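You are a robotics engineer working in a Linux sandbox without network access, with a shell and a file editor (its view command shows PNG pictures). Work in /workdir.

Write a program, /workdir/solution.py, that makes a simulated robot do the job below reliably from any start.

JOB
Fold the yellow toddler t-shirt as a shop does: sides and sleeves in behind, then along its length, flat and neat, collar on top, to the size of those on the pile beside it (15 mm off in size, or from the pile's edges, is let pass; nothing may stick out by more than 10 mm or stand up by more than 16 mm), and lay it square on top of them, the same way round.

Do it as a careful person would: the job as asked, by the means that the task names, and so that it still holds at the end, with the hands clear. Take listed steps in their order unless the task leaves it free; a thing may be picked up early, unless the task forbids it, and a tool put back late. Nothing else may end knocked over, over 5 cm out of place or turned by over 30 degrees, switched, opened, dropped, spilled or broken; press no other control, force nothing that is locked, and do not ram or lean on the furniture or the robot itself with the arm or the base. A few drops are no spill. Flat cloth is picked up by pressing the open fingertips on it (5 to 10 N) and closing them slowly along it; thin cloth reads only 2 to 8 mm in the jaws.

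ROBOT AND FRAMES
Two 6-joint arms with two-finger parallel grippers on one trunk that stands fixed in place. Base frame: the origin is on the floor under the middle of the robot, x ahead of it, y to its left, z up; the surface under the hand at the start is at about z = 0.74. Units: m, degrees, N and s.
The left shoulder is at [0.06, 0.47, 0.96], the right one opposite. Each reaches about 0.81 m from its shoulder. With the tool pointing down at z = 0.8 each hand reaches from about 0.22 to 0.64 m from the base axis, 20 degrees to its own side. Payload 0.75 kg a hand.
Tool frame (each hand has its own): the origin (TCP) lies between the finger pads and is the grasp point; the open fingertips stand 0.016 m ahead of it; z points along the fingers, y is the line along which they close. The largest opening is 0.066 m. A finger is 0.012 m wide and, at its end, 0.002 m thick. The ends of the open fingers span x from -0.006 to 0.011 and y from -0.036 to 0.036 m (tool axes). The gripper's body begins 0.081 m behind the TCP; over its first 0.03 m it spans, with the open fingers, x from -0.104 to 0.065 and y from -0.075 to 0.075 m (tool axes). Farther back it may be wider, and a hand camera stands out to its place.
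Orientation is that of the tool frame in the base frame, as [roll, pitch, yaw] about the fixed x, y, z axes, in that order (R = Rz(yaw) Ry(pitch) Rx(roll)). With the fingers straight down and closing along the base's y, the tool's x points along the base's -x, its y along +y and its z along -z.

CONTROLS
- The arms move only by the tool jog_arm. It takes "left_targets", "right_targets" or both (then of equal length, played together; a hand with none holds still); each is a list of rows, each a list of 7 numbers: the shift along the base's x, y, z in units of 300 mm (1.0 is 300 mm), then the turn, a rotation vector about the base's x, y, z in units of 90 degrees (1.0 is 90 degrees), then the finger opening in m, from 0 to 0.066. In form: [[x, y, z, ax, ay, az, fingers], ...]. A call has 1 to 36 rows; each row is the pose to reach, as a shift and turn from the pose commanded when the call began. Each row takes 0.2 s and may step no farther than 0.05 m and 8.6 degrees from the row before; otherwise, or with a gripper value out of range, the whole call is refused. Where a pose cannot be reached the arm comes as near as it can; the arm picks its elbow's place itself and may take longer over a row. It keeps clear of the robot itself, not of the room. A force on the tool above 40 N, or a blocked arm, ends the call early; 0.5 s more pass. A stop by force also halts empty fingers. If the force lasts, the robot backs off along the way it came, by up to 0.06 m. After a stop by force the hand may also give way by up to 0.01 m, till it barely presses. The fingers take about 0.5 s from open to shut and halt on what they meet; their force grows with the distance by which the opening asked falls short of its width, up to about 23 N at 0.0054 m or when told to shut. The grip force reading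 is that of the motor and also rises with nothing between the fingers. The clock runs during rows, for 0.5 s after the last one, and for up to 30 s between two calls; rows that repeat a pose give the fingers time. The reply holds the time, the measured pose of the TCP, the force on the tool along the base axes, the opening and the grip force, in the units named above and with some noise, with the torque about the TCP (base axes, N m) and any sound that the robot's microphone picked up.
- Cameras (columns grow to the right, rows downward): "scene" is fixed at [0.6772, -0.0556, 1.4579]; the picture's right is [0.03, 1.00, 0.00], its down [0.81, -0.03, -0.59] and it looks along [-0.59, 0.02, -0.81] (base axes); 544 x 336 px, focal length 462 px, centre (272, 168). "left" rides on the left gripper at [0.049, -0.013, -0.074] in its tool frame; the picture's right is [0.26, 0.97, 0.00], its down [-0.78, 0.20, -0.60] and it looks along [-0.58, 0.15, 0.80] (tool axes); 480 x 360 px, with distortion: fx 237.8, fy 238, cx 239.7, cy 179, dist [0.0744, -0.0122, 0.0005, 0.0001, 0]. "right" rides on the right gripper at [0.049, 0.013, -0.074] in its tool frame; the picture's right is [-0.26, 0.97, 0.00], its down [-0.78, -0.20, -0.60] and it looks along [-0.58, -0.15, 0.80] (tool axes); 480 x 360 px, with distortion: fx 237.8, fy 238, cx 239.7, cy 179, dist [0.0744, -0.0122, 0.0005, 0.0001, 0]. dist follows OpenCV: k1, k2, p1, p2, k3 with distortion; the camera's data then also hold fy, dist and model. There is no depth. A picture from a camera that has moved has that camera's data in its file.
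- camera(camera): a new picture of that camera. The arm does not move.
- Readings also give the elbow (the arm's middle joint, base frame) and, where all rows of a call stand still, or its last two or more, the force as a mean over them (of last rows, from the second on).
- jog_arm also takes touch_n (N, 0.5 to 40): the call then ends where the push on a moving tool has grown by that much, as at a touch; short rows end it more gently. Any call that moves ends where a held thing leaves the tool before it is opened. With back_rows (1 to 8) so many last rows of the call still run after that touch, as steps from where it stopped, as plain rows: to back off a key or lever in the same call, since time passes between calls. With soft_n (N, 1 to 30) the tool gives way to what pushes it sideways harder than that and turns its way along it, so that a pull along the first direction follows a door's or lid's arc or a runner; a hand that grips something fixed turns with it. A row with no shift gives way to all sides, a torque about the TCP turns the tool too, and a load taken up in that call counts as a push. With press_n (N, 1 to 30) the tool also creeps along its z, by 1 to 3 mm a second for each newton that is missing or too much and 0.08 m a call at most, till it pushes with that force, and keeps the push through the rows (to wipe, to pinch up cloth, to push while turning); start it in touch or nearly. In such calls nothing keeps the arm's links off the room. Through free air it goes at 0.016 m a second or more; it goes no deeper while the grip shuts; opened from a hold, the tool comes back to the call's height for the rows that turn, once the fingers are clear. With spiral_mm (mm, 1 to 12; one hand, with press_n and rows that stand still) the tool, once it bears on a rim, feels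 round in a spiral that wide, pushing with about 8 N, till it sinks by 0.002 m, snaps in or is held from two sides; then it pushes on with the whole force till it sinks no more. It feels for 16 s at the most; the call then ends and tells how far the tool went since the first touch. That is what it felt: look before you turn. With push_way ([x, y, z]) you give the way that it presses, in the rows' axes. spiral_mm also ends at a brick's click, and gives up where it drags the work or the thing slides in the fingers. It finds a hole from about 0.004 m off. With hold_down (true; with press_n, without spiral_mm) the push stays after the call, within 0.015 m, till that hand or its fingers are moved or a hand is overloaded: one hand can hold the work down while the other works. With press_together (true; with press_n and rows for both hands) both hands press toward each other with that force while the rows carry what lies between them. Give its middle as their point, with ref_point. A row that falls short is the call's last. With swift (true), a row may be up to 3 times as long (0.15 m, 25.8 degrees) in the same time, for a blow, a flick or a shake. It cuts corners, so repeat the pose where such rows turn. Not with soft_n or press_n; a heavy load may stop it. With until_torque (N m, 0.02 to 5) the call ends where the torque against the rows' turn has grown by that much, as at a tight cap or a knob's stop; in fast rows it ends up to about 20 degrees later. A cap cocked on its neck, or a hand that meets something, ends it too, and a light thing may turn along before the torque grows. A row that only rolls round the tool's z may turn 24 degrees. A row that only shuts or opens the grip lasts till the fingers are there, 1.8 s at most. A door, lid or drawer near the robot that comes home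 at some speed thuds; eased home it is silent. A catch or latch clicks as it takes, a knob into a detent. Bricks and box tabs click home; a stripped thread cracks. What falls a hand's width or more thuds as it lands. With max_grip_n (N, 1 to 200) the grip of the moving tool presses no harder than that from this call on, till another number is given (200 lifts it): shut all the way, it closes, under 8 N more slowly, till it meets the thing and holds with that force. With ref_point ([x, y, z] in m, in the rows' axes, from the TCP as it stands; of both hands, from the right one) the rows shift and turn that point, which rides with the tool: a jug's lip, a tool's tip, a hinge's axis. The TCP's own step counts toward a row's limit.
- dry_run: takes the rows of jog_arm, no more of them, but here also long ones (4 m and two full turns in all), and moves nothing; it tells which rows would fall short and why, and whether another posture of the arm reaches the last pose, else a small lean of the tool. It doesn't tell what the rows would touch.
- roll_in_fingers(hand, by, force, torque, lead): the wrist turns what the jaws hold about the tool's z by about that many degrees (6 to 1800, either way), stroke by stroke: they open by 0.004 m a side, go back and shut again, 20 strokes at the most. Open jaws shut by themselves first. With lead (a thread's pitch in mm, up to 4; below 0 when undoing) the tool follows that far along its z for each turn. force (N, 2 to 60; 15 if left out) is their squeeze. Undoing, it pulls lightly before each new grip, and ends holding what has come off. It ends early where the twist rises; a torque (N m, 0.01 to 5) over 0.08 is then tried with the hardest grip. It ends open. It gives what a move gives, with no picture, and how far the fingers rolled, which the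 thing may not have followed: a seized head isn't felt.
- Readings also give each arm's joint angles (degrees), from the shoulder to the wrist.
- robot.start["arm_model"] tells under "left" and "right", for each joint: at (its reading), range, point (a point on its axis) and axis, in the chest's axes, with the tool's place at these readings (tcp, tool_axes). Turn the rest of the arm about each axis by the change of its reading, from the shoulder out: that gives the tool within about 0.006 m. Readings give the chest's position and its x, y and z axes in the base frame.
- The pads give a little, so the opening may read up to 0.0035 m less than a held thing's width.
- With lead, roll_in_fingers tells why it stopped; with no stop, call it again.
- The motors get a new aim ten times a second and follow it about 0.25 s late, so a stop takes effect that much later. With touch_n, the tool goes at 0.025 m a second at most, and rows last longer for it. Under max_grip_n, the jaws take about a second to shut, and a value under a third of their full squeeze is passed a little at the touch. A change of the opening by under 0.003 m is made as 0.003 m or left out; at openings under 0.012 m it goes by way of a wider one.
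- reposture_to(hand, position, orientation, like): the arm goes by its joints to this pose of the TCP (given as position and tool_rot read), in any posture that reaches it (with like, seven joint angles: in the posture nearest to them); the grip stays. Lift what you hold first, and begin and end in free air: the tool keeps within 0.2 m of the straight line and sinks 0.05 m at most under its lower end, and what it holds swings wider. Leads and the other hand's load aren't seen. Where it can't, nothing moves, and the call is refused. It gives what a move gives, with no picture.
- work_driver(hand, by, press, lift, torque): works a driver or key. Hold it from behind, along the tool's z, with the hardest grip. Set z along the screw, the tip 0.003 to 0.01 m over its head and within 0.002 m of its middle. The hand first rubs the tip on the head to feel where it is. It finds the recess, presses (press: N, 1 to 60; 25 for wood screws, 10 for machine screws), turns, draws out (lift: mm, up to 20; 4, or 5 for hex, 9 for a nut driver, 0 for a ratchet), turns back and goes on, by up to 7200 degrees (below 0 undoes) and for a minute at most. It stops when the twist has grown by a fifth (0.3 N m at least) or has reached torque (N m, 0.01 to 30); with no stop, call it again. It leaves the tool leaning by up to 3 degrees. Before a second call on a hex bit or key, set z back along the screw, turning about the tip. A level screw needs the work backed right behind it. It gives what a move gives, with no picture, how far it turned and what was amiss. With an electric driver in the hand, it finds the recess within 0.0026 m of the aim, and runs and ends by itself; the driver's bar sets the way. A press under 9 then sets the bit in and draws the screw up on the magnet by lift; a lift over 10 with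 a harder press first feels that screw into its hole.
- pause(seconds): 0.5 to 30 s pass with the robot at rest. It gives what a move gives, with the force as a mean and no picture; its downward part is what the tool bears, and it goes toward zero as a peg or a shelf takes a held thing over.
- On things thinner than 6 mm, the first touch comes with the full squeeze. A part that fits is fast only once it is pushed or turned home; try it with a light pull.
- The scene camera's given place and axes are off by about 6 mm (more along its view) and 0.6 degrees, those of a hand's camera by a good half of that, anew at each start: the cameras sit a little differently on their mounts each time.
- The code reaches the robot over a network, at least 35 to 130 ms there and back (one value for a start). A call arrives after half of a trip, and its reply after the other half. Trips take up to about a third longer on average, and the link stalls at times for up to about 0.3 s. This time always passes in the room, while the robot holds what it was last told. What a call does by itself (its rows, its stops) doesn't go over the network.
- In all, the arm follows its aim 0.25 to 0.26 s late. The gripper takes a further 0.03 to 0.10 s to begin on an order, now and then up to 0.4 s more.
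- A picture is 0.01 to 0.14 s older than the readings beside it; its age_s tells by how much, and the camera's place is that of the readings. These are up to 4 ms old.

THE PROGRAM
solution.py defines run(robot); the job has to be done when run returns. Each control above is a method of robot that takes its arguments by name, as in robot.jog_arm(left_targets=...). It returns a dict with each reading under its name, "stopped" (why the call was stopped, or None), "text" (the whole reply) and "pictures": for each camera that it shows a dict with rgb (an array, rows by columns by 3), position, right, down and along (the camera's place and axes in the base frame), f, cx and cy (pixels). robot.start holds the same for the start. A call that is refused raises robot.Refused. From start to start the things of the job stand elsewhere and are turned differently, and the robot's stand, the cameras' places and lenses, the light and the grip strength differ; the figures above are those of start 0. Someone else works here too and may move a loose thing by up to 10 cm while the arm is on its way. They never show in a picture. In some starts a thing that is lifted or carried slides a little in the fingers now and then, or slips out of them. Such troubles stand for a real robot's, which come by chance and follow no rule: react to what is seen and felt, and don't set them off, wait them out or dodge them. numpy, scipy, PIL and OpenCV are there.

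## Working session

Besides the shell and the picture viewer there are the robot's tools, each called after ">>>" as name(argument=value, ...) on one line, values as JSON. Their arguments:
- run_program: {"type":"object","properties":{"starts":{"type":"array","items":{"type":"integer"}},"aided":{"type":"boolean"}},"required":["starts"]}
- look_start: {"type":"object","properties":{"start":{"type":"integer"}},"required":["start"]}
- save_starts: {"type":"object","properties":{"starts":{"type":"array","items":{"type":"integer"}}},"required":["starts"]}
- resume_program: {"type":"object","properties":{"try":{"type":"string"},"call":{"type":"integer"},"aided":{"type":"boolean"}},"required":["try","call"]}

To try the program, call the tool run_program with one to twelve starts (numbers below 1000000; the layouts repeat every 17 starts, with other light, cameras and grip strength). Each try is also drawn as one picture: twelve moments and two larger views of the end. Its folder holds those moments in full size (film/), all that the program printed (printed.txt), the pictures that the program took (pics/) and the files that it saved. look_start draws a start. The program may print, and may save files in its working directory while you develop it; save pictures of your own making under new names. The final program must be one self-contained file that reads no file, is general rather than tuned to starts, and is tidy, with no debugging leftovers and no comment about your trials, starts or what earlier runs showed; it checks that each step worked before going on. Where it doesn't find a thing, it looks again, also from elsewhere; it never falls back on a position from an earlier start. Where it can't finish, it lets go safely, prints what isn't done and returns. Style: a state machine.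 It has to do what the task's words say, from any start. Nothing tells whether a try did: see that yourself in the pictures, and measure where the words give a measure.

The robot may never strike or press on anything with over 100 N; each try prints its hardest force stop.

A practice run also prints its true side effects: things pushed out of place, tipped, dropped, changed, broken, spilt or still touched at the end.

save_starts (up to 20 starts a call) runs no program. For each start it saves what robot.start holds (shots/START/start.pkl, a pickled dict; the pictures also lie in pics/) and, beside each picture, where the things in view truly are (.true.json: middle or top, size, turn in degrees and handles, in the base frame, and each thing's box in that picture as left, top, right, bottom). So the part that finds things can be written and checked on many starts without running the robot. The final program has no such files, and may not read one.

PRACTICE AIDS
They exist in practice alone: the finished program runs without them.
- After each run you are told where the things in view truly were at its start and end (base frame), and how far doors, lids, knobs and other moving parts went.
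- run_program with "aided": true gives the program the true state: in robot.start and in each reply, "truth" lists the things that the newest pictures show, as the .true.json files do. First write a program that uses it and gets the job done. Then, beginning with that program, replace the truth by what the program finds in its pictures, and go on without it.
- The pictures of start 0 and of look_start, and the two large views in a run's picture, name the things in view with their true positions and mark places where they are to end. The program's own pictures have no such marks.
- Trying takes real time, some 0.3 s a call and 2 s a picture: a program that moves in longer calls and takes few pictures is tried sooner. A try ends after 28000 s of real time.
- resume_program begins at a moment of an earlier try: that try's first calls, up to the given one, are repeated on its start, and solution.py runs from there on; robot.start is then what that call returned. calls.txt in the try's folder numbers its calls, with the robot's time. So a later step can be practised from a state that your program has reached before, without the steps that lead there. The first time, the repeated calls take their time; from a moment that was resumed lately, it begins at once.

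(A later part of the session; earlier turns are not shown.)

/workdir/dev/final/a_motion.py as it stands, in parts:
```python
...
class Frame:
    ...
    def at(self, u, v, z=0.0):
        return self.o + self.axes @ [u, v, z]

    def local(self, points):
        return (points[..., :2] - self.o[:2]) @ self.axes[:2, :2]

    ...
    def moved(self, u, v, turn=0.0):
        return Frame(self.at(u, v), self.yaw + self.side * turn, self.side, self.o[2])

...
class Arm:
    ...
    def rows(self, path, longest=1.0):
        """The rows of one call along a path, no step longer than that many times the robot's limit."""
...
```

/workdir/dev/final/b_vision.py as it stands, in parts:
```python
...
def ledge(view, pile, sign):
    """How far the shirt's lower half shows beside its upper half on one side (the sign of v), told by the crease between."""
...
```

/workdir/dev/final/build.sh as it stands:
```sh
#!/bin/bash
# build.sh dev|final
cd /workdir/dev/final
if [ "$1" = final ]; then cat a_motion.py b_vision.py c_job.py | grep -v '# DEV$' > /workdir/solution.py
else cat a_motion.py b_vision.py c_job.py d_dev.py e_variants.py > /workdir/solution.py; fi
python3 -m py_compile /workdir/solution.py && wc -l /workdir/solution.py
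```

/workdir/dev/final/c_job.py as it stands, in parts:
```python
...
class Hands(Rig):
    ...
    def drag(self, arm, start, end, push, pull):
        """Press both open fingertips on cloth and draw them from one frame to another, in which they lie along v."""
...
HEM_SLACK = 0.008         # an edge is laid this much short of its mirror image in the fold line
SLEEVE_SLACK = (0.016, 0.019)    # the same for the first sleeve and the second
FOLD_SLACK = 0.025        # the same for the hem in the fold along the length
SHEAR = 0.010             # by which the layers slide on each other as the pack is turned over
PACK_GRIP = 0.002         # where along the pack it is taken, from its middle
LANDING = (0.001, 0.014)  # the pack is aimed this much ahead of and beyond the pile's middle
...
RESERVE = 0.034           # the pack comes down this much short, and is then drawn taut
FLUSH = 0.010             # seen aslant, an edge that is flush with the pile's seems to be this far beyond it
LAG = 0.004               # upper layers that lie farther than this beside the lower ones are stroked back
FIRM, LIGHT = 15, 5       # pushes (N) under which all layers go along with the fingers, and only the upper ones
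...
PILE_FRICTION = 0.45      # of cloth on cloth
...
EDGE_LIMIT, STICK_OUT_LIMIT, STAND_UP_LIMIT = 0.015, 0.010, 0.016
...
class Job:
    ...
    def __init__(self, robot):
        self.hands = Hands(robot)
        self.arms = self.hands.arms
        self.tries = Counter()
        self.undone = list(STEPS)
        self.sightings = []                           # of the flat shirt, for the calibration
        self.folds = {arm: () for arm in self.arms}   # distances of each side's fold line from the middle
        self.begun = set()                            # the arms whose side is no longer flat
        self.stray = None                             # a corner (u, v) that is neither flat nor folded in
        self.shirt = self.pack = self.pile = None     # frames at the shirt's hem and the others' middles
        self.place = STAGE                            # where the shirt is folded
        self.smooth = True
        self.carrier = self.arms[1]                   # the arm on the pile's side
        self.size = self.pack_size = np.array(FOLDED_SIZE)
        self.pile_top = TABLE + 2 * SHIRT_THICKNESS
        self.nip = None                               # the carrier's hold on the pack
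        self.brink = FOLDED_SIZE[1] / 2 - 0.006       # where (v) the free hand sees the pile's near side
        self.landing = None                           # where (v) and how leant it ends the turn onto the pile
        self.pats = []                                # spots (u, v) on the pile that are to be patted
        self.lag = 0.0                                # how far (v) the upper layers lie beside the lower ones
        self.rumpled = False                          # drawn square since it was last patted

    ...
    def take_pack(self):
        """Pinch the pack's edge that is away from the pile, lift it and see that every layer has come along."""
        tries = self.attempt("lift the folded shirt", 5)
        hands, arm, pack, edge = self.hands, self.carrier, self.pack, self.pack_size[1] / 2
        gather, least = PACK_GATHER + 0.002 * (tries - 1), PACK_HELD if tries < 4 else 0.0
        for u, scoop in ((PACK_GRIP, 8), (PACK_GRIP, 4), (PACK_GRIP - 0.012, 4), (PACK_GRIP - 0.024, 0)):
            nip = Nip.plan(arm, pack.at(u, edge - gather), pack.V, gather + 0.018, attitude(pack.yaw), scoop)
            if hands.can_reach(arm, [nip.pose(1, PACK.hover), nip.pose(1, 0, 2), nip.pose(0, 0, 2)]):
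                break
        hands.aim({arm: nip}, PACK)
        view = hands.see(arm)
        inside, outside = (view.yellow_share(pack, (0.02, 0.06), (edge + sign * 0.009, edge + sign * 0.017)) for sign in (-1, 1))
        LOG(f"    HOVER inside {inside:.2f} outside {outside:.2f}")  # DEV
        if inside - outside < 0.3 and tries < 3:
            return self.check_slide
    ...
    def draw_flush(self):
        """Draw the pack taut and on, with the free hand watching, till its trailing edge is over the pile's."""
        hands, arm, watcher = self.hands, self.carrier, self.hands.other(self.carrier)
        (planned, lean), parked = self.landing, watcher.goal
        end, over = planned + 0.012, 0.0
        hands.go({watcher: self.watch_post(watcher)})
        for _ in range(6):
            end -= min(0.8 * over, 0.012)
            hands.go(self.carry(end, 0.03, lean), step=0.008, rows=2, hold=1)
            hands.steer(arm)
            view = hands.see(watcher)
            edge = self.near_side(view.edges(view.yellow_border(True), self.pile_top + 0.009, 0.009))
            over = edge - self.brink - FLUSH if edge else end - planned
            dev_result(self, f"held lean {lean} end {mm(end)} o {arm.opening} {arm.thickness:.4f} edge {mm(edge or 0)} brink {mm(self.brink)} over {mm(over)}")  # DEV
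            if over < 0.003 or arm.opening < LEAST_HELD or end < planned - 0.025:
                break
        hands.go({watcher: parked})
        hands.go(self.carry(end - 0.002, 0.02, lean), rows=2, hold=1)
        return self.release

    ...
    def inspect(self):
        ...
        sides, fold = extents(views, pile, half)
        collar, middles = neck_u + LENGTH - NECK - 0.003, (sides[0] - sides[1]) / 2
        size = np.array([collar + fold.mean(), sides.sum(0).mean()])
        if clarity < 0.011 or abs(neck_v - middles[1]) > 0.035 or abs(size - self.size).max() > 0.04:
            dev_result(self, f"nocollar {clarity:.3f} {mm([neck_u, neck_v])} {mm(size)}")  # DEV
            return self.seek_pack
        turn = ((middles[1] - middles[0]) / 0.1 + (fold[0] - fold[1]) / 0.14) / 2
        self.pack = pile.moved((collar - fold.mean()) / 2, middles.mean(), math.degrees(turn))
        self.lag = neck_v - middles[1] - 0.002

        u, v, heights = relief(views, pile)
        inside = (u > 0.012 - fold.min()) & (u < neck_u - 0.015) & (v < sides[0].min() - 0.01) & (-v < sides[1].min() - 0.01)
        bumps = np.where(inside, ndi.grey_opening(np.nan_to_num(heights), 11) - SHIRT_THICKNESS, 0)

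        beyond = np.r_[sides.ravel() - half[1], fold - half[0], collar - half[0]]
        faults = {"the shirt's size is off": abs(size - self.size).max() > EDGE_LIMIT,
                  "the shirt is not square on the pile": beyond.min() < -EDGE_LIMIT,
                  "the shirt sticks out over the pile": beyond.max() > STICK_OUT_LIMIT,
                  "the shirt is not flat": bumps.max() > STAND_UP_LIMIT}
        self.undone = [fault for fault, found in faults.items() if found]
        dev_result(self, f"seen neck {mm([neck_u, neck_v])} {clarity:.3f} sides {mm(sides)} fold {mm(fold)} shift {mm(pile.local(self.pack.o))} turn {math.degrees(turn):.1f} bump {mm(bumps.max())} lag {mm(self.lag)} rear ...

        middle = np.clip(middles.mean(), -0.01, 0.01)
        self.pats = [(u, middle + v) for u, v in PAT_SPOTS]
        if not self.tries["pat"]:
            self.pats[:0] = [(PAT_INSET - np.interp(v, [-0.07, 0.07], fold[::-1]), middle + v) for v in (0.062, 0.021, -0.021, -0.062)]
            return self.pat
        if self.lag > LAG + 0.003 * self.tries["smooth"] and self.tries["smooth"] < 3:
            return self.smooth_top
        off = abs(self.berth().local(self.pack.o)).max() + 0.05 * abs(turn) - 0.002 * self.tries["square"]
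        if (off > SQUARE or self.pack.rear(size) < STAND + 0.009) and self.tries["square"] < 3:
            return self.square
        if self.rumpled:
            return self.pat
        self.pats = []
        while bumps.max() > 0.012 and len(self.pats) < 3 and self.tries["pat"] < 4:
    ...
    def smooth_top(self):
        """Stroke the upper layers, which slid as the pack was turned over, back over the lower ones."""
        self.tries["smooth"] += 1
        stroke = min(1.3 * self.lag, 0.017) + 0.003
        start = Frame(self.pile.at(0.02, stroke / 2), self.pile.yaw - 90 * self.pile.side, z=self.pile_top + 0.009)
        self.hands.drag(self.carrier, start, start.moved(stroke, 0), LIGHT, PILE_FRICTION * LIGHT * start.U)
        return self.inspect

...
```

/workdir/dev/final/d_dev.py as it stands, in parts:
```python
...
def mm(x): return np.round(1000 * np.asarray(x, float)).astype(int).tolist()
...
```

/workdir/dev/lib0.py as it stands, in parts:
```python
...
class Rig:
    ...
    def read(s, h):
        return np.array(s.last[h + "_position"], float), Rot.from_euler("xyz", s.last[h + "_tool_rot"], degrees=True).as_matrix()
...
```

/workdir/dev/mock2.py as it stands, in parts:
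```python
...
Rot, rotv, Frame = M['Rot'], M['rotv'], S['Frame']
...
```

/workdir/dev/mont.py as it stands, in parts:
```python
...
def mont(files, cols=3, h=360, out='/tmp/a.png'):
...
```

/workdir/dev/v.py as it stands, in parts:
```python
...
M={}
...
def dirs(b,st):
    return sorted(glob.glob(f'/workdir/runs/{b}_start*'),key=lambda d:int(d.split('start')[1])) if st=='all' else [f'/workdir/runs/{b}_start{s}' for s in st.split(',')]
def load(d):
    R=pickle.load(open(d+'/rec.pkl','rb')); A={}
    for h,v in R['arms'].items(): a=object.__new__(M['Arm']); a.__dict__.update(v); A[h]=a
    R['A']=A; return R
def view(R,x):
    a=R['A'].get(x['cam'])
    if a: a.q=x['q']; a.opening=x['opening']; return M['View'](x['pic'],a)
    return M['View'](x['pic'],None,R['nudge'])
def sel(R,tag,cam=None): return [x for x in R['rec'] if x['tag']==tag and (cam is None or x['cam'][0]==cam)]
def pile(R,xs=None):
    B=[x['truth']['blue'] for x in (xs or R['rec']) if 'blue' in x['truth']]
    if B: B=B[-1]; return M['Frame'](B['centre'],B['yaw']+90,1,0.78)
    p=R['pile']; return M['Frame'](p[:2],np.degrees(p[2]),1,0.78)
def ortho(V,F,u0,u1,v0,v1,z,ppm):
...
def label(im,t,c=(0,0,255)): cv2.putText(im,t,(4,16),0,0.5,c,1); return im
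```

View /tmp/a.png

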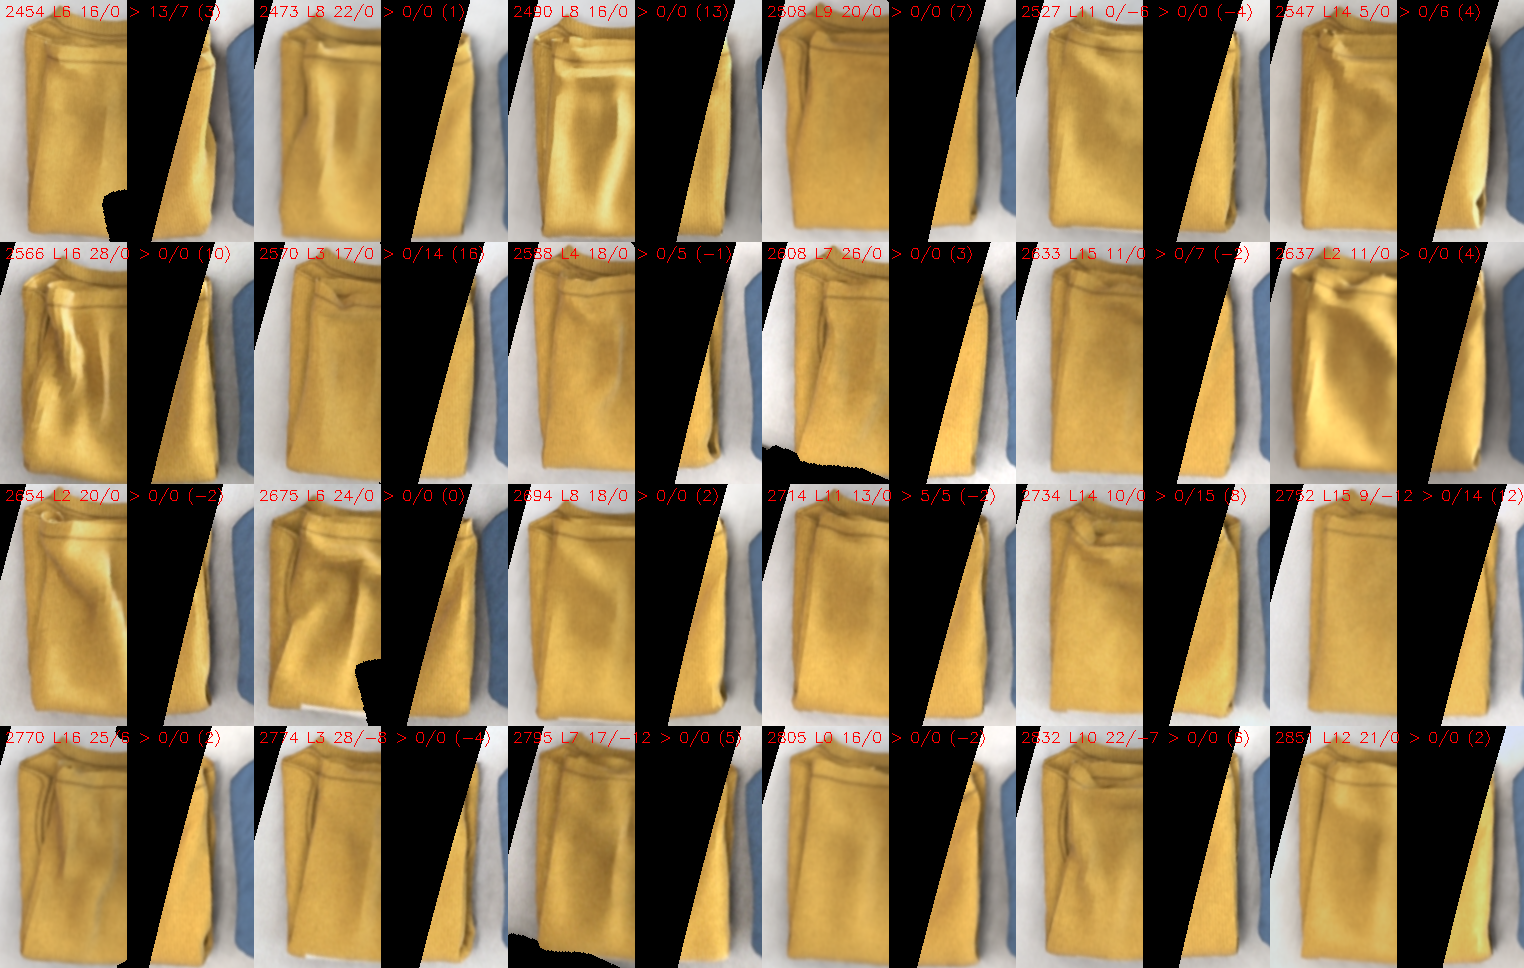

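```bash
cd /workdir/dev; cat > preledge2.py <<'E'
from v import *
ims=[]; rows=[]
for d in sum((dirs(b,'all') for b in sys.argv[1:]),[]):
    R=load(d); t=open(d+'/log.txt').read(); xs=sel(R,'check_slide'); ys=sel(R,'check_pack','l')
    P=pile(R,xs); Y=ys[-1]['truth']['yellow']; yaw=float(re.findall(r'collar .* at \[.*?\] (\S+)',t)[-1]); F0=M['Frame'](Y['centre'],yaw,1,.74).moved(.012,0)
    a0=[M['ledge'](view(R,y),F0,1) for y in ys[-2:]]; L=[]
    for k in range(0,len(xs),4):
        Y=xs[k+1]['truth']['yellow']; c=P.local(np.array(Y['centre'])); F=M['Frame'](P.at(c[0]+.012,c[1]),P.yaw,1,.74); L.append(round(1e3*M['ledge'](view(R,xs[k]),F,1)))
    mv=F0.local(F.o)*1e3; s=eval(re.findall(r'strip folds (\[.*?\])',t)[-1])
    print(d[-4:],f'L{int(d[-4:])%17:2}',np.round(np.array(a0)*1e3),L,'slides',t.count('== slide'),'takes',t.count('== take_pack'),mv.round(),round(P.yaw-yaw),s)
    rows.append((1e3*max(a0),L[-1],t.count('== slide'),*mv,P.yaw-yaw,*s[:4]))
    ims.append(label(ortho([view(R,y) for y in ys[-2:]+sel(R,'check_pack','r')[-2:]],F0,-.115,.115,-.115,.115,0.012,1080),f'{d[-4:]} {L}'))
A=np.array(rows); print(np.corrcoef(A.T)[:2].round(2),A.mean(0).round(),A.std(0).round())
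mont(ims,6,ims[0].shape[0])
E
python3 preledge2.py 024 025
```

```text
2454 L 6 [18. 18.] [16] slides 1 takes 1 [  99. -180.] -14 [79, 68, 94, 87, 17]
2473 L 8 [26. 25.] [22] slides 1 takes 1 [ -61. -221.] -23 [74, 80, 82, 90, 10]
2490 L 8 [16. 16.] [16] slides 1 takes 1 [ -68. -225.] -23 [74, 76, 85, 90, 9]
2508 L 9 [21. 21.] [20] slides 1 takes 1 [  39. -211.] -11 [77, 72, 87, 96, 12]
2527 L11 [12. 11.] [0, 0] slides 2 takes 1 [  94. -330.] -30 [73, 75, 85, 95, 5]
2547 L14 [7. 7.] [5] slides 1 takes 1 [  49. -167.] 2 [77, 82, 85, 85, 12]
2566 L16 [27. 25.] [28] slides 1 takes 1 [ -41. -234.] -12 [76, 81, 98, 89, 8]
2570 L 3 [21. 20.] [17] slides 1 takes 1 [ -23. -211.] 24 [68, 71, 85, 88, 15]
2588 L 4 [22. 22.] [18] slides 1 takes 1 [-130. -201.] 12 [51, 79, 82, 94, 9]
2608 L 7 [28. 28.] [22, 26] slides 2 takes 1 [-176. -196.] 22 [73, 68, 92, 93, 17]
2633 L15 [14. 14.] [11] slides 1 takes 1 [   3. -115.] 1 [78, 75, 87, 87, 10]
2637 L 2 [13. 13.] [11] slides 1 takes 1 [ -15. -303.] -19 [81, 79, 78, 91, 10]
2654 L 2 [22. 22.] [20] slides 1 takes 1 [ -28. -296.] -21 [54, 80, 85, 86, 8]
2675 L 6 [24. 23.] [24, 24] slides 2 takes 1 [  82. -187.] -18 [87, 82, 80, 93, 11]
2694 L 8 [20. 19.] [18] slides 1 takes 1 [ -71. -237.] -24 [76, 79, 82, 97, 9]
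2714 L11 [15. 15.] [14, 13] slides 2 takes 1 [  97. -331.] -30 [70, 77, 95, 94, 15]
2734 L14 [12. 13.] [10] slides 1 takes 1 [  59. -161.] 3 [67, 79, 89, 92, 12]
2752 L15 [14. 14.] [9] slides 1 takes 1 [ -27. -185.] 20 [62, 83, 90, 82, 9]
2770 L16 [25. 26.] [25] slides 1 takes 1 [ -52. -238.] -15 [83, 90, 74, 89, 9]
2774 L 3 [28. 28.] [28] slides 1 takes 1 [ -40. -208.] 22 [60, 74, 83, 101, 15]
2795 L 7 [18. 19.] [17] slides 1 takes 1 [-202. -178.] 14 [69, 85, 91, 90, 9]
2805 L 0 [18. 18.] [16, 16] slides 2 takes 1 [  -4. -272.] 1 [71, 78, 91, 96, 11]
2832 L10 [25. 25.] [22] slides 1 takes 1 [  33. -246.] -26 [83, 83, 76, 93, 9]
2851 L12 [22. 23.] [21] slides 1 takes 1 [  -3. -228.] -24 [74, 77, 82, 88, 13]
[[ 1.    0.95 -0.04 -0.42  0.01  0.07 -0.03 -0.01 -0.16  0.29]
 [ 0.95  1.   -0.1  -0.4   0.09  0.07  0.05  0.03 -0.11  0.26]] [  20.   17.    1.  -16. -223.   -7.   72.   78.   86.   91.] [ 6.  7.  0. 78. 52. 18.  9.  5.  6.  4.]
```

View /tmp/a.png

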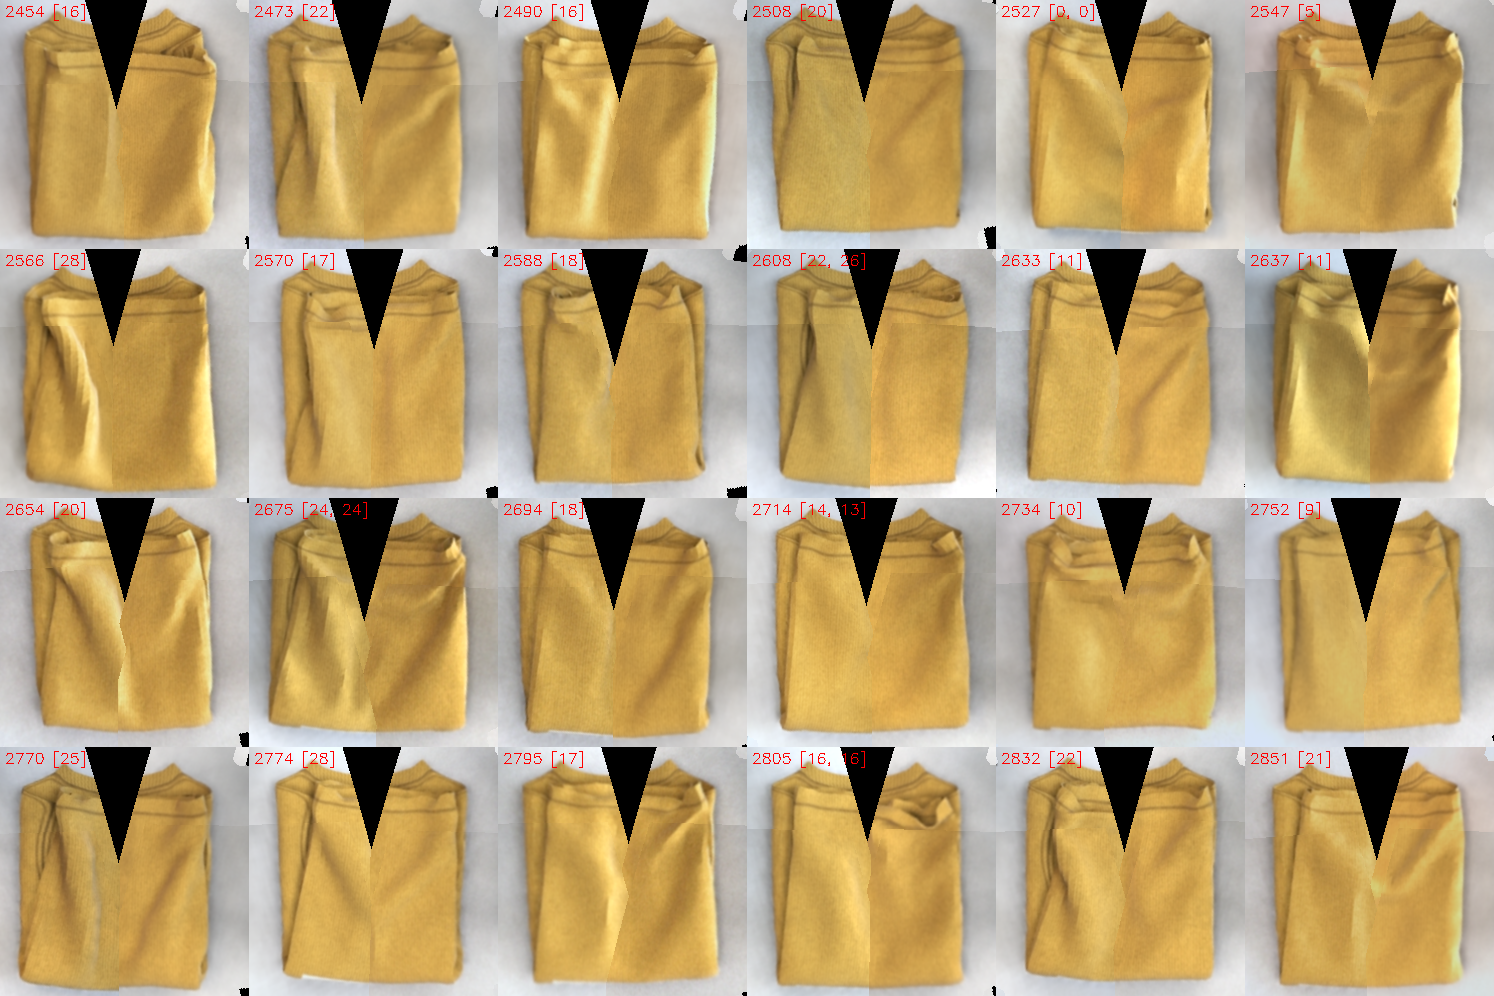

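```bash
cd /workdir/dev/final; python3 - <<'E'
c=open('c_job.py').read()
def rep(a,b_):
    global c
    assert c.count(a)==1,(a,c.count(a)); c=c.replace(a,b_)
rep("SLEEVE_SLACK = (0.016, 0.019)","SLEEVE_SLACK = (0.013, 0.015)")
rep("FLUSH = 0.010 ","FLUSH = 0.008 ")
rep("PACK_GRIP = 0.002 ","PACK_GRIP = 0.006 ")
rep("LAG = 0.004               # upper layers that lie farther than this beside the lower ones are stroked back",
    "LAG = 0.0075              # an upper half that lies farther than this beside the lower one is stroked back")
rep("""        for u, scoop in ((PACK_GRIP, 8), (PACK_GRIP, 4), (PACK_GRIP - 0.012, 4), (PACK_GRIP - 0.024, 0)):
""","""        for nearer, scoop in ((0, 8), (0.005, 8), (0.005, 4), (0.011, 4), (0.017, 4), (0.028, 0)):
            u = PACK_GRIP - nearer
""")
rep("""        end, over = planned + 0.012, 0.0
""","""        end, over, farthest = planned + 0.012, 0.0, planned - 0.02
""")
rep("end -= min(0.8 * over, 0.012)","end = max(end - min(0.8 * over, 0.012), farthest)")
rep("or end < planned - 0.025:","or end == farthest:")
rep("""        self.lag = neck_v - middles[1] - 0.002
""","""        ledges = ledge(views[-1], pile, 1), ledge(views[0], pile, -1)
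        self.lag = ledges[1] - ledges[0] + 0.6 * np.clip(neck_v - middles[1] - 0.002, -0.012, 0.012)
""")
rep("""                  "the shirt is not flat\"""","""                  "a layer of the shirt sticks out": max(ledges) > STICK_OUT_LIMIT,
                  "the shirt is not flat\"""")
rep("lag {mm(self.lag)} rear","lag {mm(neck_v - middles[1] - 0.002)} ledges {mm(ledges)} rear")
rep("""        if self.lag > LAG + 0.003 * self.tries["smooth"] and self.tries["smooth"] < 3:""","""        if abs(self.lag) > LAG and self.tries["smooth"] < 4:""")
rep('''        """Stroke the upper layers, which slid as the pack was turned over, back over the lower ones."""
        self.tries["smooth"] += 1
        stroke = min(1.3 * self.lag, 0.017) + 0.003
        start = Frame(self.pile.at(0.02, stroke / 2), self.pile.yaw - 90 * self.pile.side, z=self.pile_top + 0.009)
        self.hands.drag(self.carrier, start, start.moved(stroke, 0), LIGHT, PILE_FRICTION * LIGHT * start.U)
''','''        """Stroke the upper half, which slid as the pack was turned over, back over the lower one."""
        self.tries["smooth"] += 1
        way, stroke = np.sign(self.lag), min(abs(self.lag) + 0.004, 0.02)
        start = Frame(self.pile.at(0.023, -0.028 * way), self.pile.yaw - 90 * self.pile.side, z=self.pile_top + 0.009)
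        self.hands.drag(self.carrier, start, start.moved(way * stroke, 0), LIGHT, PILE_FRICTION * LIGHT * way * start.U)
''')
rep("# how far (v) the upper layers lie beside the lower ones","# how far (v) the shirt's upper half lies beside its lower one")
open('c_job.py','w').write(c)
E
./build.sh dev; cd /workdir/dev; sed -i 's/(?: lag (\\S+))?\.\*/(?: lag (\\S+(?: ledges \\[.*?\\])?))?.*/' flush.py; (timeout 250 python3 mock2.py 6 > /tmp/m15.txt 2>&1 &  timeout 250 python3 mock2.py 11 > /tmp/m8.txt 2>&1; wait); tail -n 3 /tmp/m15.txt /tmp/m8.txt; for s in 6 11; do grep -E "==|ROOM|IK miss|LIFTED|Traceback|Error" /tmp/mock/start$s/log.txt | tr '\n' ' ' | cut -c1-1200; echo; done
```

```text
1549 /workdir/solution.py
==> /tmp/m15.txt <==
The shirt lies folded on the pile.
done, sim time 192.8 unused []

==> /tmp/m8.txt <==
The shirt lies folded on the pile.
done, sim time 197.8 unused []
== survey == measure_pile     ROOM 45 == stage == locate == stage == fold_hem == fold_sleeve == check_side == fold_hem == fold_sleeve == check_side == fold_length == check_pack == seek_pile == slide == check_slide == take_pack    IK miss right 0.0227 [ 47.  70.  37. -49.  64.  80.]    IK miss right 0.0190 [ 47.  70.  37. -47.  65.  79.]    IK miss right 0.0029 [ 44.  70.  36. -37.  63.  74.]     LIFTED 0.006 0.0060 left 0.00 u -5 scoop 4 == turn_over == draw_flush == release == inspect == pat == inspect 

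== survey == measure_pile     ROOM 178 == stage == locate == stage == fold_hem == fold_sleeve == check_side == fold_hem == fold_sleeve == check_side == fold_length == check_pack == seek_pile == slide == check_slide == take_pack     LIFTED 0.006 0.0060 left 0.00 u 6 scoop 8 == turn_over == draw_flush == release == inspect == pat == inspect 
```

>>> run_program(starts=[2870,2888,2893,2913,2938,2945,2970,2991,3001,3010,3039,3048], aided=true)

```text
start 2870: the program ran to its end; ended at 278 s after 200 calls; force stops 0; side effects: none; picture: runs/026_start2870/film.png
truly, at the start (base frame, m): yellow toddler t-shirt middle [0.496, 0.034, 0.742], its own corners (two of the hem, then the upper outer ends) [[0.255, -0.047, 0.742], [0.348, 0.24, 0.742], [0.664, 0.222, 0.743], [0.522, -0.217, 0.743]], the middle of its top edge [0.668, -0.022, 0.742], 100% lying open; folded blue t-shirt middle [0.518, -0.357, 0.77], turned -91.0 degrees; folded green t-shirt middle [0.524, -0.364, 0.75], turned -93.0 degrees
truly, at the end (base frame, m): yellow toddler t-shirt middle [0.502, -0.359, 0.792], its own corners (two of the hem, then the upper outer ends) [[0.593, -0.319, 0.79], [0.585, -0.379, 0.79], [0.535, -0.324, 0.793], [0.53, -0.4, 0.792]], the middle of its top edge [0.598, -0.357, 0.787], 28% lying open; folded blue t-shirt middle [0.518, -0.357, 0.77], turned -91.0 degrees; folded green t-shirt middle [0.524, -0.364, 0.75], turned -93.0 degrees
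The shirt lies folded on the pile.

start 2888: the program ran to its end; ended at 344 s after 285 calls; force stops 0; side effects: none; picture: runs/026_start2888/film.png
truly, at the start (base frame, m): yellow toddler t-shirt middle [0.412, -0.064, 0.742], its own corners (two of the hem, then the upper outer ends) [[0.208, -0.216, 0.742], [0.206, 0.086, 0.742], [0.512, 0.167, 0.743], [0.513, -0.29, 0.742]], the middle of its top edge [0.592, -0.063, 0.742], 100% lying open; folded blue t-shirt middle [0.518, -0.367, 0.772], turned -71.0 degrees; folded green t-shirt middle [0.525, -0.366, 0.751], turned -74.0 degrees
truly, at the end (base frame, m): yellow toddler t-shirt middle [0.505, -0.37, 0.79], its own corners (two of the hem, then the upper outer ends) [[0.591, -0.316, 0.79], [0.606, -0.381, 0.791], [0.511, -0.313, 0.794], [0.542, -0.41, 0.789]], the middle of its top edge [0.587, -0.319, 0.793], 29% lying open; folded blue t-shirt middle [0.518, -0.366, 0.77], turned -71.0 degrees; folded green t-shirt middle [0.525, -0.366, 0.75], turned -74.0 degrees
Not done: a layer of the shirt sticks out.

start 2893: the program ran to its end; ended at 244 s after 180 calls; force stops 0; side effects: none; picture: runs/026_start2893/film.png
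truly, at the start (base frame, m): yellow toddler t-shirt middle [0.436, 0.039, 0.742], its own corners (two of the hem, then the upper outer ends) [[0.209, -0.076, 0.742], [0.258, 0.221, 0.742], [0.573, 0.25, 0.743], [0.498, -0.204, 0.743]], the middle of its top edge [0.613, 0.01, 0.742], 100% lying open; folded blue t-shirt middle [0.5, -0.384, 0.77], turned -70.0 degrees; folded green t-shirt middle [0.508, -0.385, 0.75], turned -73.0 degrees
truly, at the end (base frame, m): yellow toddler t-shirt middle [0.488, -0.387, 0.791], its own corners (two of the hem, then the upper outer ends) [[0.57, -0.318, 0.79], [0.582, -0.389, 0.792], [0.502, -0.34, 0.793], [0.524, -0.414, 0.791]], the middle of its top edge [0.577, -0.36, 0.788], 29% lying open; folded blue t-shirt middle [0.5, -0.384, 0.77], turned -70.0 degrees; folded green t-shirt middle [0.508, -0.385, 0.75], turned -73.0 degrees
The shirt lies folded on the pile.

start 2913: the program ran to its end; ended at 278 s after 210 calls; force stops 0; side effects: none; picture: runs/026_start2913/film.png
truly, at the start (base frame, m): yellow toddler t-shirt middle [0.458, 0.035, 0.742], its own corners (two of the hem, then the upper outer ends) [[0.218, -0.048, 0.742], [0.308, 0.239, 0.743], [0.624, 0.224, 0.743], [0.487, -0.215, 0.743]], the middle of its top edge [0.631, -0.019, 0.742], 100% lying open; folded blue t-shirt middle [0.516, -0.366, 0.77], turned -107.0 degrees; folded green t-shirt middle [0.516, -0.375, 0.75], turned -110.0 degrees
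truly, at the end (base frame, m): yellow toddler t-shirt middle [0.501, -0.371, 0.79], its own corners (two of the hem, then the upper outer ends) [[0.615, -0.328, 0.79], [0.571, -0.434, 0.79], [0.526, -0.341, 0.79], [0.525, -0.394, 0.786]], the middle of its top edge [0.593, -0.395, 0.789], 31% lying open; folded blue t-shirt middle [0.512, -0.376, 0.77], turned -105.0 degrees; folded green t-shirt middle [0.516, -0.376, 0.75], turned -109.0 degrees
Not done: the shirt sticks out over the pile.

start 2938: the program ran to its end; ended at 336 s after 254 calls; force stops 0; side effects: none; picture: runs/026_start2938/film.png
truly, at the start (base frame, m): yellow toddler t-shirt middle [0.496, 0.034, 0.742], its own corners (two of the hem, then the upper outer ends) [[0.255, -0.047, 0.742], [0.348, 0.24, 0.742], [0.664, 0.222, 0.743], [0.522, -0.217, 0.743]], the middle of its top edge [0.668, -0.022, 0.742], 100% lying open; folded blue t-shirt middle [0.518, -0.357, 0.77], turned -91.0 degrees; folded green t-shirt middle [0.524, -0.364, 0.75], turned -93.0 degrees
truly, at the end (base frame, m): yellow toddler t-shirt middle [0.506, -0.365, 0.79], its own corners (two of the hem, then the upper outer ends) [[0.601, -0.319, 0.79], [0.588, -0.402, 0.79], [0.533, -0.323, 0.792], [0.531, -0.405, 0.793]], the middle of its top edge [0.605, -0.366, 0.787], 29% lying open; folded blue t-shirt middle [0.518, -0.358, 0.77], turned -91.0 degrees; folded green t-shirt middle [0.524, -0.364, 0.75], turned -93.0 degrees
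The shirt lies folded on the pile.

start 2945: the program ran to its end; ended at 331 s after 268 calls; force stops 0; side effects: none; picture: runs/026_start2945/film.png
truly, at the start (base frame, m): yellow toddler t-shirt middle [0.423, -0.011, 0.742], its own corners (two of the hem, then the upper outer ends) [[0.243, -0.191, 0.742], [0.198, 0.107, 0.742], [0.488, 0.231, 0.743], [0.557, -0.224, 0.743]], the middle of its top edge [0.601, 0.016, 0.742], 100% lying open; folded blue t-shirt middle [0.375, -0.401, 0.77], turned -79.0 degrees; folded green t-shirt middle [0.382, -0.403, 0.75], turned -82.0 degrees
truly, at the end (base frame, m): yellow toddler t-shirt middle [0.364, -0.409, 0.791], its own corners (two of the hem, then the upper outer ends) [[0.448, -0.359, 0.789], [0.442, -0.421, 0.792], [0.376, -0.352, 0.795], [0.401, -0.447, 0.79]], the middle of its top edge [0.46, -0.379, 0.785], 29% lying open; folded blue t-shirt middle [0.375, -0.402, 0.77], turned -79.0 degrees; folded green t-shirt middle [0.382, -0.403, 0.75], turned -82.0 degrees
The shirt lies folded on the pile.

start 2970: the program ran to its end; ended at 215 s after 151 calls; force stops 0; side effects: none; picture: runs/026_start2970/film.png
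truly, at the start (base frame, m): yellow toddler t-shirt middle [0.461, 0.031, 0.742], its own corners (two of the hem, then the upper outer ends) [[0.254, -0.117, 0.742], [0.258, 0.184, 0.742], [0.565, 0.26, 0.743], [0.559, -0.201, 0.743]], the middle of its top edge [0.641, 0.029, 0.742], 100% lying open; folded blue t-shirt middle [0.379, -0.396, 0.77], turned -117.0 degrees; folded green t-shirt middle [0.376, -0.405, 0.75], turned -120.0 degrees
truly, at the end (base frame, m): yellow toddler t-shirt middle [0.367, -0.388, 0.792], its own corners (two of the hem, then the upper outer ends) [[0.472, -0.393, 0.789], [0.435, -0.438, 0.793], [0.41, -0.364, 0.794], [0.362, -0.434, 0.789]], the middle of its top edge [0.454, -0.432, 0.787], 28% lying open; folded blue t-shirt middle [0.379, -0.396, 0.77], turned -117.0 degrees; folded green t-shirt middle [0.376, -0.405, 0.75], turned -120.0 degrees
The shirt lies folded on the pile.

start 2991: the program ran to its end; ended at 243 s after 190 calls; force stops 0; side effects: none; picture: runs/026_start2991/film.png
truly, at the start (base frame, m): yellow toddler t-shirt middle [0.472, -0.039, 0.742], its own corners (two of the hem, then the upper outer ends) [[0.272, -0.196, 0.742], [0.262, 0.104, 0.743], [0.565, 0.195, 0.743], [0.581, -0.265, 0.743]], the middle of its top edge [0.652, -0.033, 0.742], 100% lying open; folded blue t-shirt middle [0.413, -0.443, 0.77], turned -100.0 degrees; folded green t-shirt middle [0.416, -0.451, 0.75], turned -103.0 degrees
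truly, at the end (base frame, m): yellow toddler t-shirt middle [0.404, -0.446, 0.791], its own corners (two of the hem, then the upper outer ends) [[0.508, -0.408, 0.79], [0.476, -0.506, 0.787], [0.436, -0.424, 0.789], [0.433, -0.465, 0.785]], the middle of its top edge [0.498, -0.462, 0.786], 30% lying open; folded blue t-shirt middle [0.413, -0.443, 0.77], turned -100.0 degrees; folded green t-shirt middle [0.416, -0.451, 0.75], turned -103.0 degrees
Not done: the shirt sticks out over the pile.

start 3001: the program ran to its end; ended at 352 s after 285 calls; force stops 0; side effects: none; picture: runs/026_start3001/film.png
truly, at the start (base frame, m): yellow toddler t-shirt middle [0.445, 0.024, 0.742], its own corners (two of the hem, then the upper outer ends) [[0.23, -0.113, 0.742], [0.251, 0.188, 0.742], [0.561, 0.246, 0.743], [0.53, -0.213, 0.743]], the middle of its top edge [0.624, 0.011, 0.742], 100% lying open; folded blue t-shirt middle [0.484, -0.399, 0.77], turned -100.0 degrees; folded green t-shirt middle [0.488, -0.406, 0.75], turned -102.0 degrees
truly, at the end (base frame, m): yellow toddler t-shirt middle [0.478, -0.384, 0.79], its own corners (two of the hem, then the upper outer ends) [[0.573, -0.351, 0.79], [0.554, -0.421, 0.79], [0.514, -0.346, 0.793], [0.495, -0.432, 0.79]], the middle of its top edge [0.576, -0.402, 0.782], 29% lying open; folded blue t-shirt middle [0.485, -0.399, 0.77], turned -100.0 degrees; folded green t-shirt middle [0.488, -0.406, 0.75], turned -102.0 degrees
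Not done: the shirt is not square on the pile; the shirt sticks out over the pile.

start 3010: the program ran to its end; ended at 334 s after 271 calls; force stops 0; side effects: none; picture: runs/026_start3010/film.png
truly, at the start (base frame, m): yellow toddler t-shirt middle [0.439, -0.004, 0.742], its own corners (two of the hem, then the upper outer ends) [[0.238, -0.16, 0.742], [0.23, 0.141, 0.742], [0.533, 0.229, 0.743], [0.546, -0.231, 0.743]], the middle of its top edge [0.619, 0.001, 0.742], 100% lying open; folded blue t-shirt middle [0.45, -0.418, 0.77], turned -73.0 degrees; folded green t-shirt middle [0.457, -0.419, 0.75], turned -76.0 degrees
truly, at the end (base frame, m): yellow toddler t-shirt middle [0.439, -0.424, 0.791], its own corners (two of the hem, then the upper outer ends) [[0.52, -0.356, 0.791], [0.54, -0.419, 0.79], [0.448, -0.376, 0.793], [0.478, -0.463, 0.79]], the middle of its top edge [0.525, -0.385, 0.788], 28% lying open; folded blue t-shirt middle [0.45, -0.419, 0.77], turned -73.0 degrees; folded green t-shirt middle [0.457, -0.419, 0.75], turned -76.0 degrees
The shirt lies folded on the pile.

start 3039: the program ran to its end; ended at 257 s after 209 calls; force stops 0; side effects: none; picture: runs/026_start3039/film.png
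truly, at the start (base frame, m): yellow toddler t-shirt middle [0.441, 0.047, 0.742], its own corners (two of the hem, then the upper outer ends) [[0.241, -0.11, 0.742], [0.231, 0.191, 0.742], [0.535, 0.28, 0.743], [0.549, -0.18, 0.743]], the middle of its top edge [0.621, 0.053, 0.742], 100% lying open; folded blue t-shirt middle [0.473, -0.401, 0.77], turned -77.0 degrees; folded green t-shirt middle [0.481, -0.403, 0.75], turned -80.0 degrees
truly, at the end (base frame, m): yellow toddler t-shirt middle [0.459, -0.402, 0.791], its own corners (two of the hem, then the upper outer ends) [[0.537, -0.333, 0.789], [0.542, -0.424, 0.791], [0.477, -0.352, 0.793], [0.494, -0.422, 0.785]], the middle of its top edge [0.557, -0.384, 0.785], 29% lying open; folded blue t-shirt middle [0.473, -0.401, 0.77], turned -77.0 degrees; folded green t-shirt middle [0.481, -0.403, 0.75], turned -80.0 degrees
The shirt lies folded on the pile.

start 3048: the program ran to its end; ended at 345 s after 285 calls; force stops 0; side effects: none; picture: runs/026_start3048/film.png
truly, at the start (base frame, m): yellow toddler t-shirt middle [0.424, -0.089, 0.742], its own corners (two of the hem, then the upper outer ends) [[0.198, -0.207, 0.742], [0.244, 0.091, 0.742], [0.558, 0.124, 0.743], [0.489, -0.332, 0.743]], the middle of its top edge [0.602, -0.116, 0.742], 100% lying open; folded blue t-shirt middle [0.434, -0.456, 0.77], turned -96.0 degrees; folded green t-shirt middle [0.438, -0.463, 0.75], turned -98.0 degrees
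truly, at the end (base frame, m): yellow toddler t-shirt middle [0.423, -0.472, 0.79], its own corners (two of the hem, then the upper outer ends) [[0.533, -0.442, 0.791], [0.498, -0.538, 0.785], [0.453, -0.453, 0.79], [0.455, -0.496, 0.786]], the middle of its top edge [0.514, -0.49, 0.792], 30% lying open; folded blue t-shirt middle [0.434, -0.457, 0.77], turned -96.0 degrees; folded green t-shirt middle [0.438, -0.464, 0.75], turned -98.0 degrees
Not done: the shirt is not square on the pile; the shirt sticks out over the pile.
```

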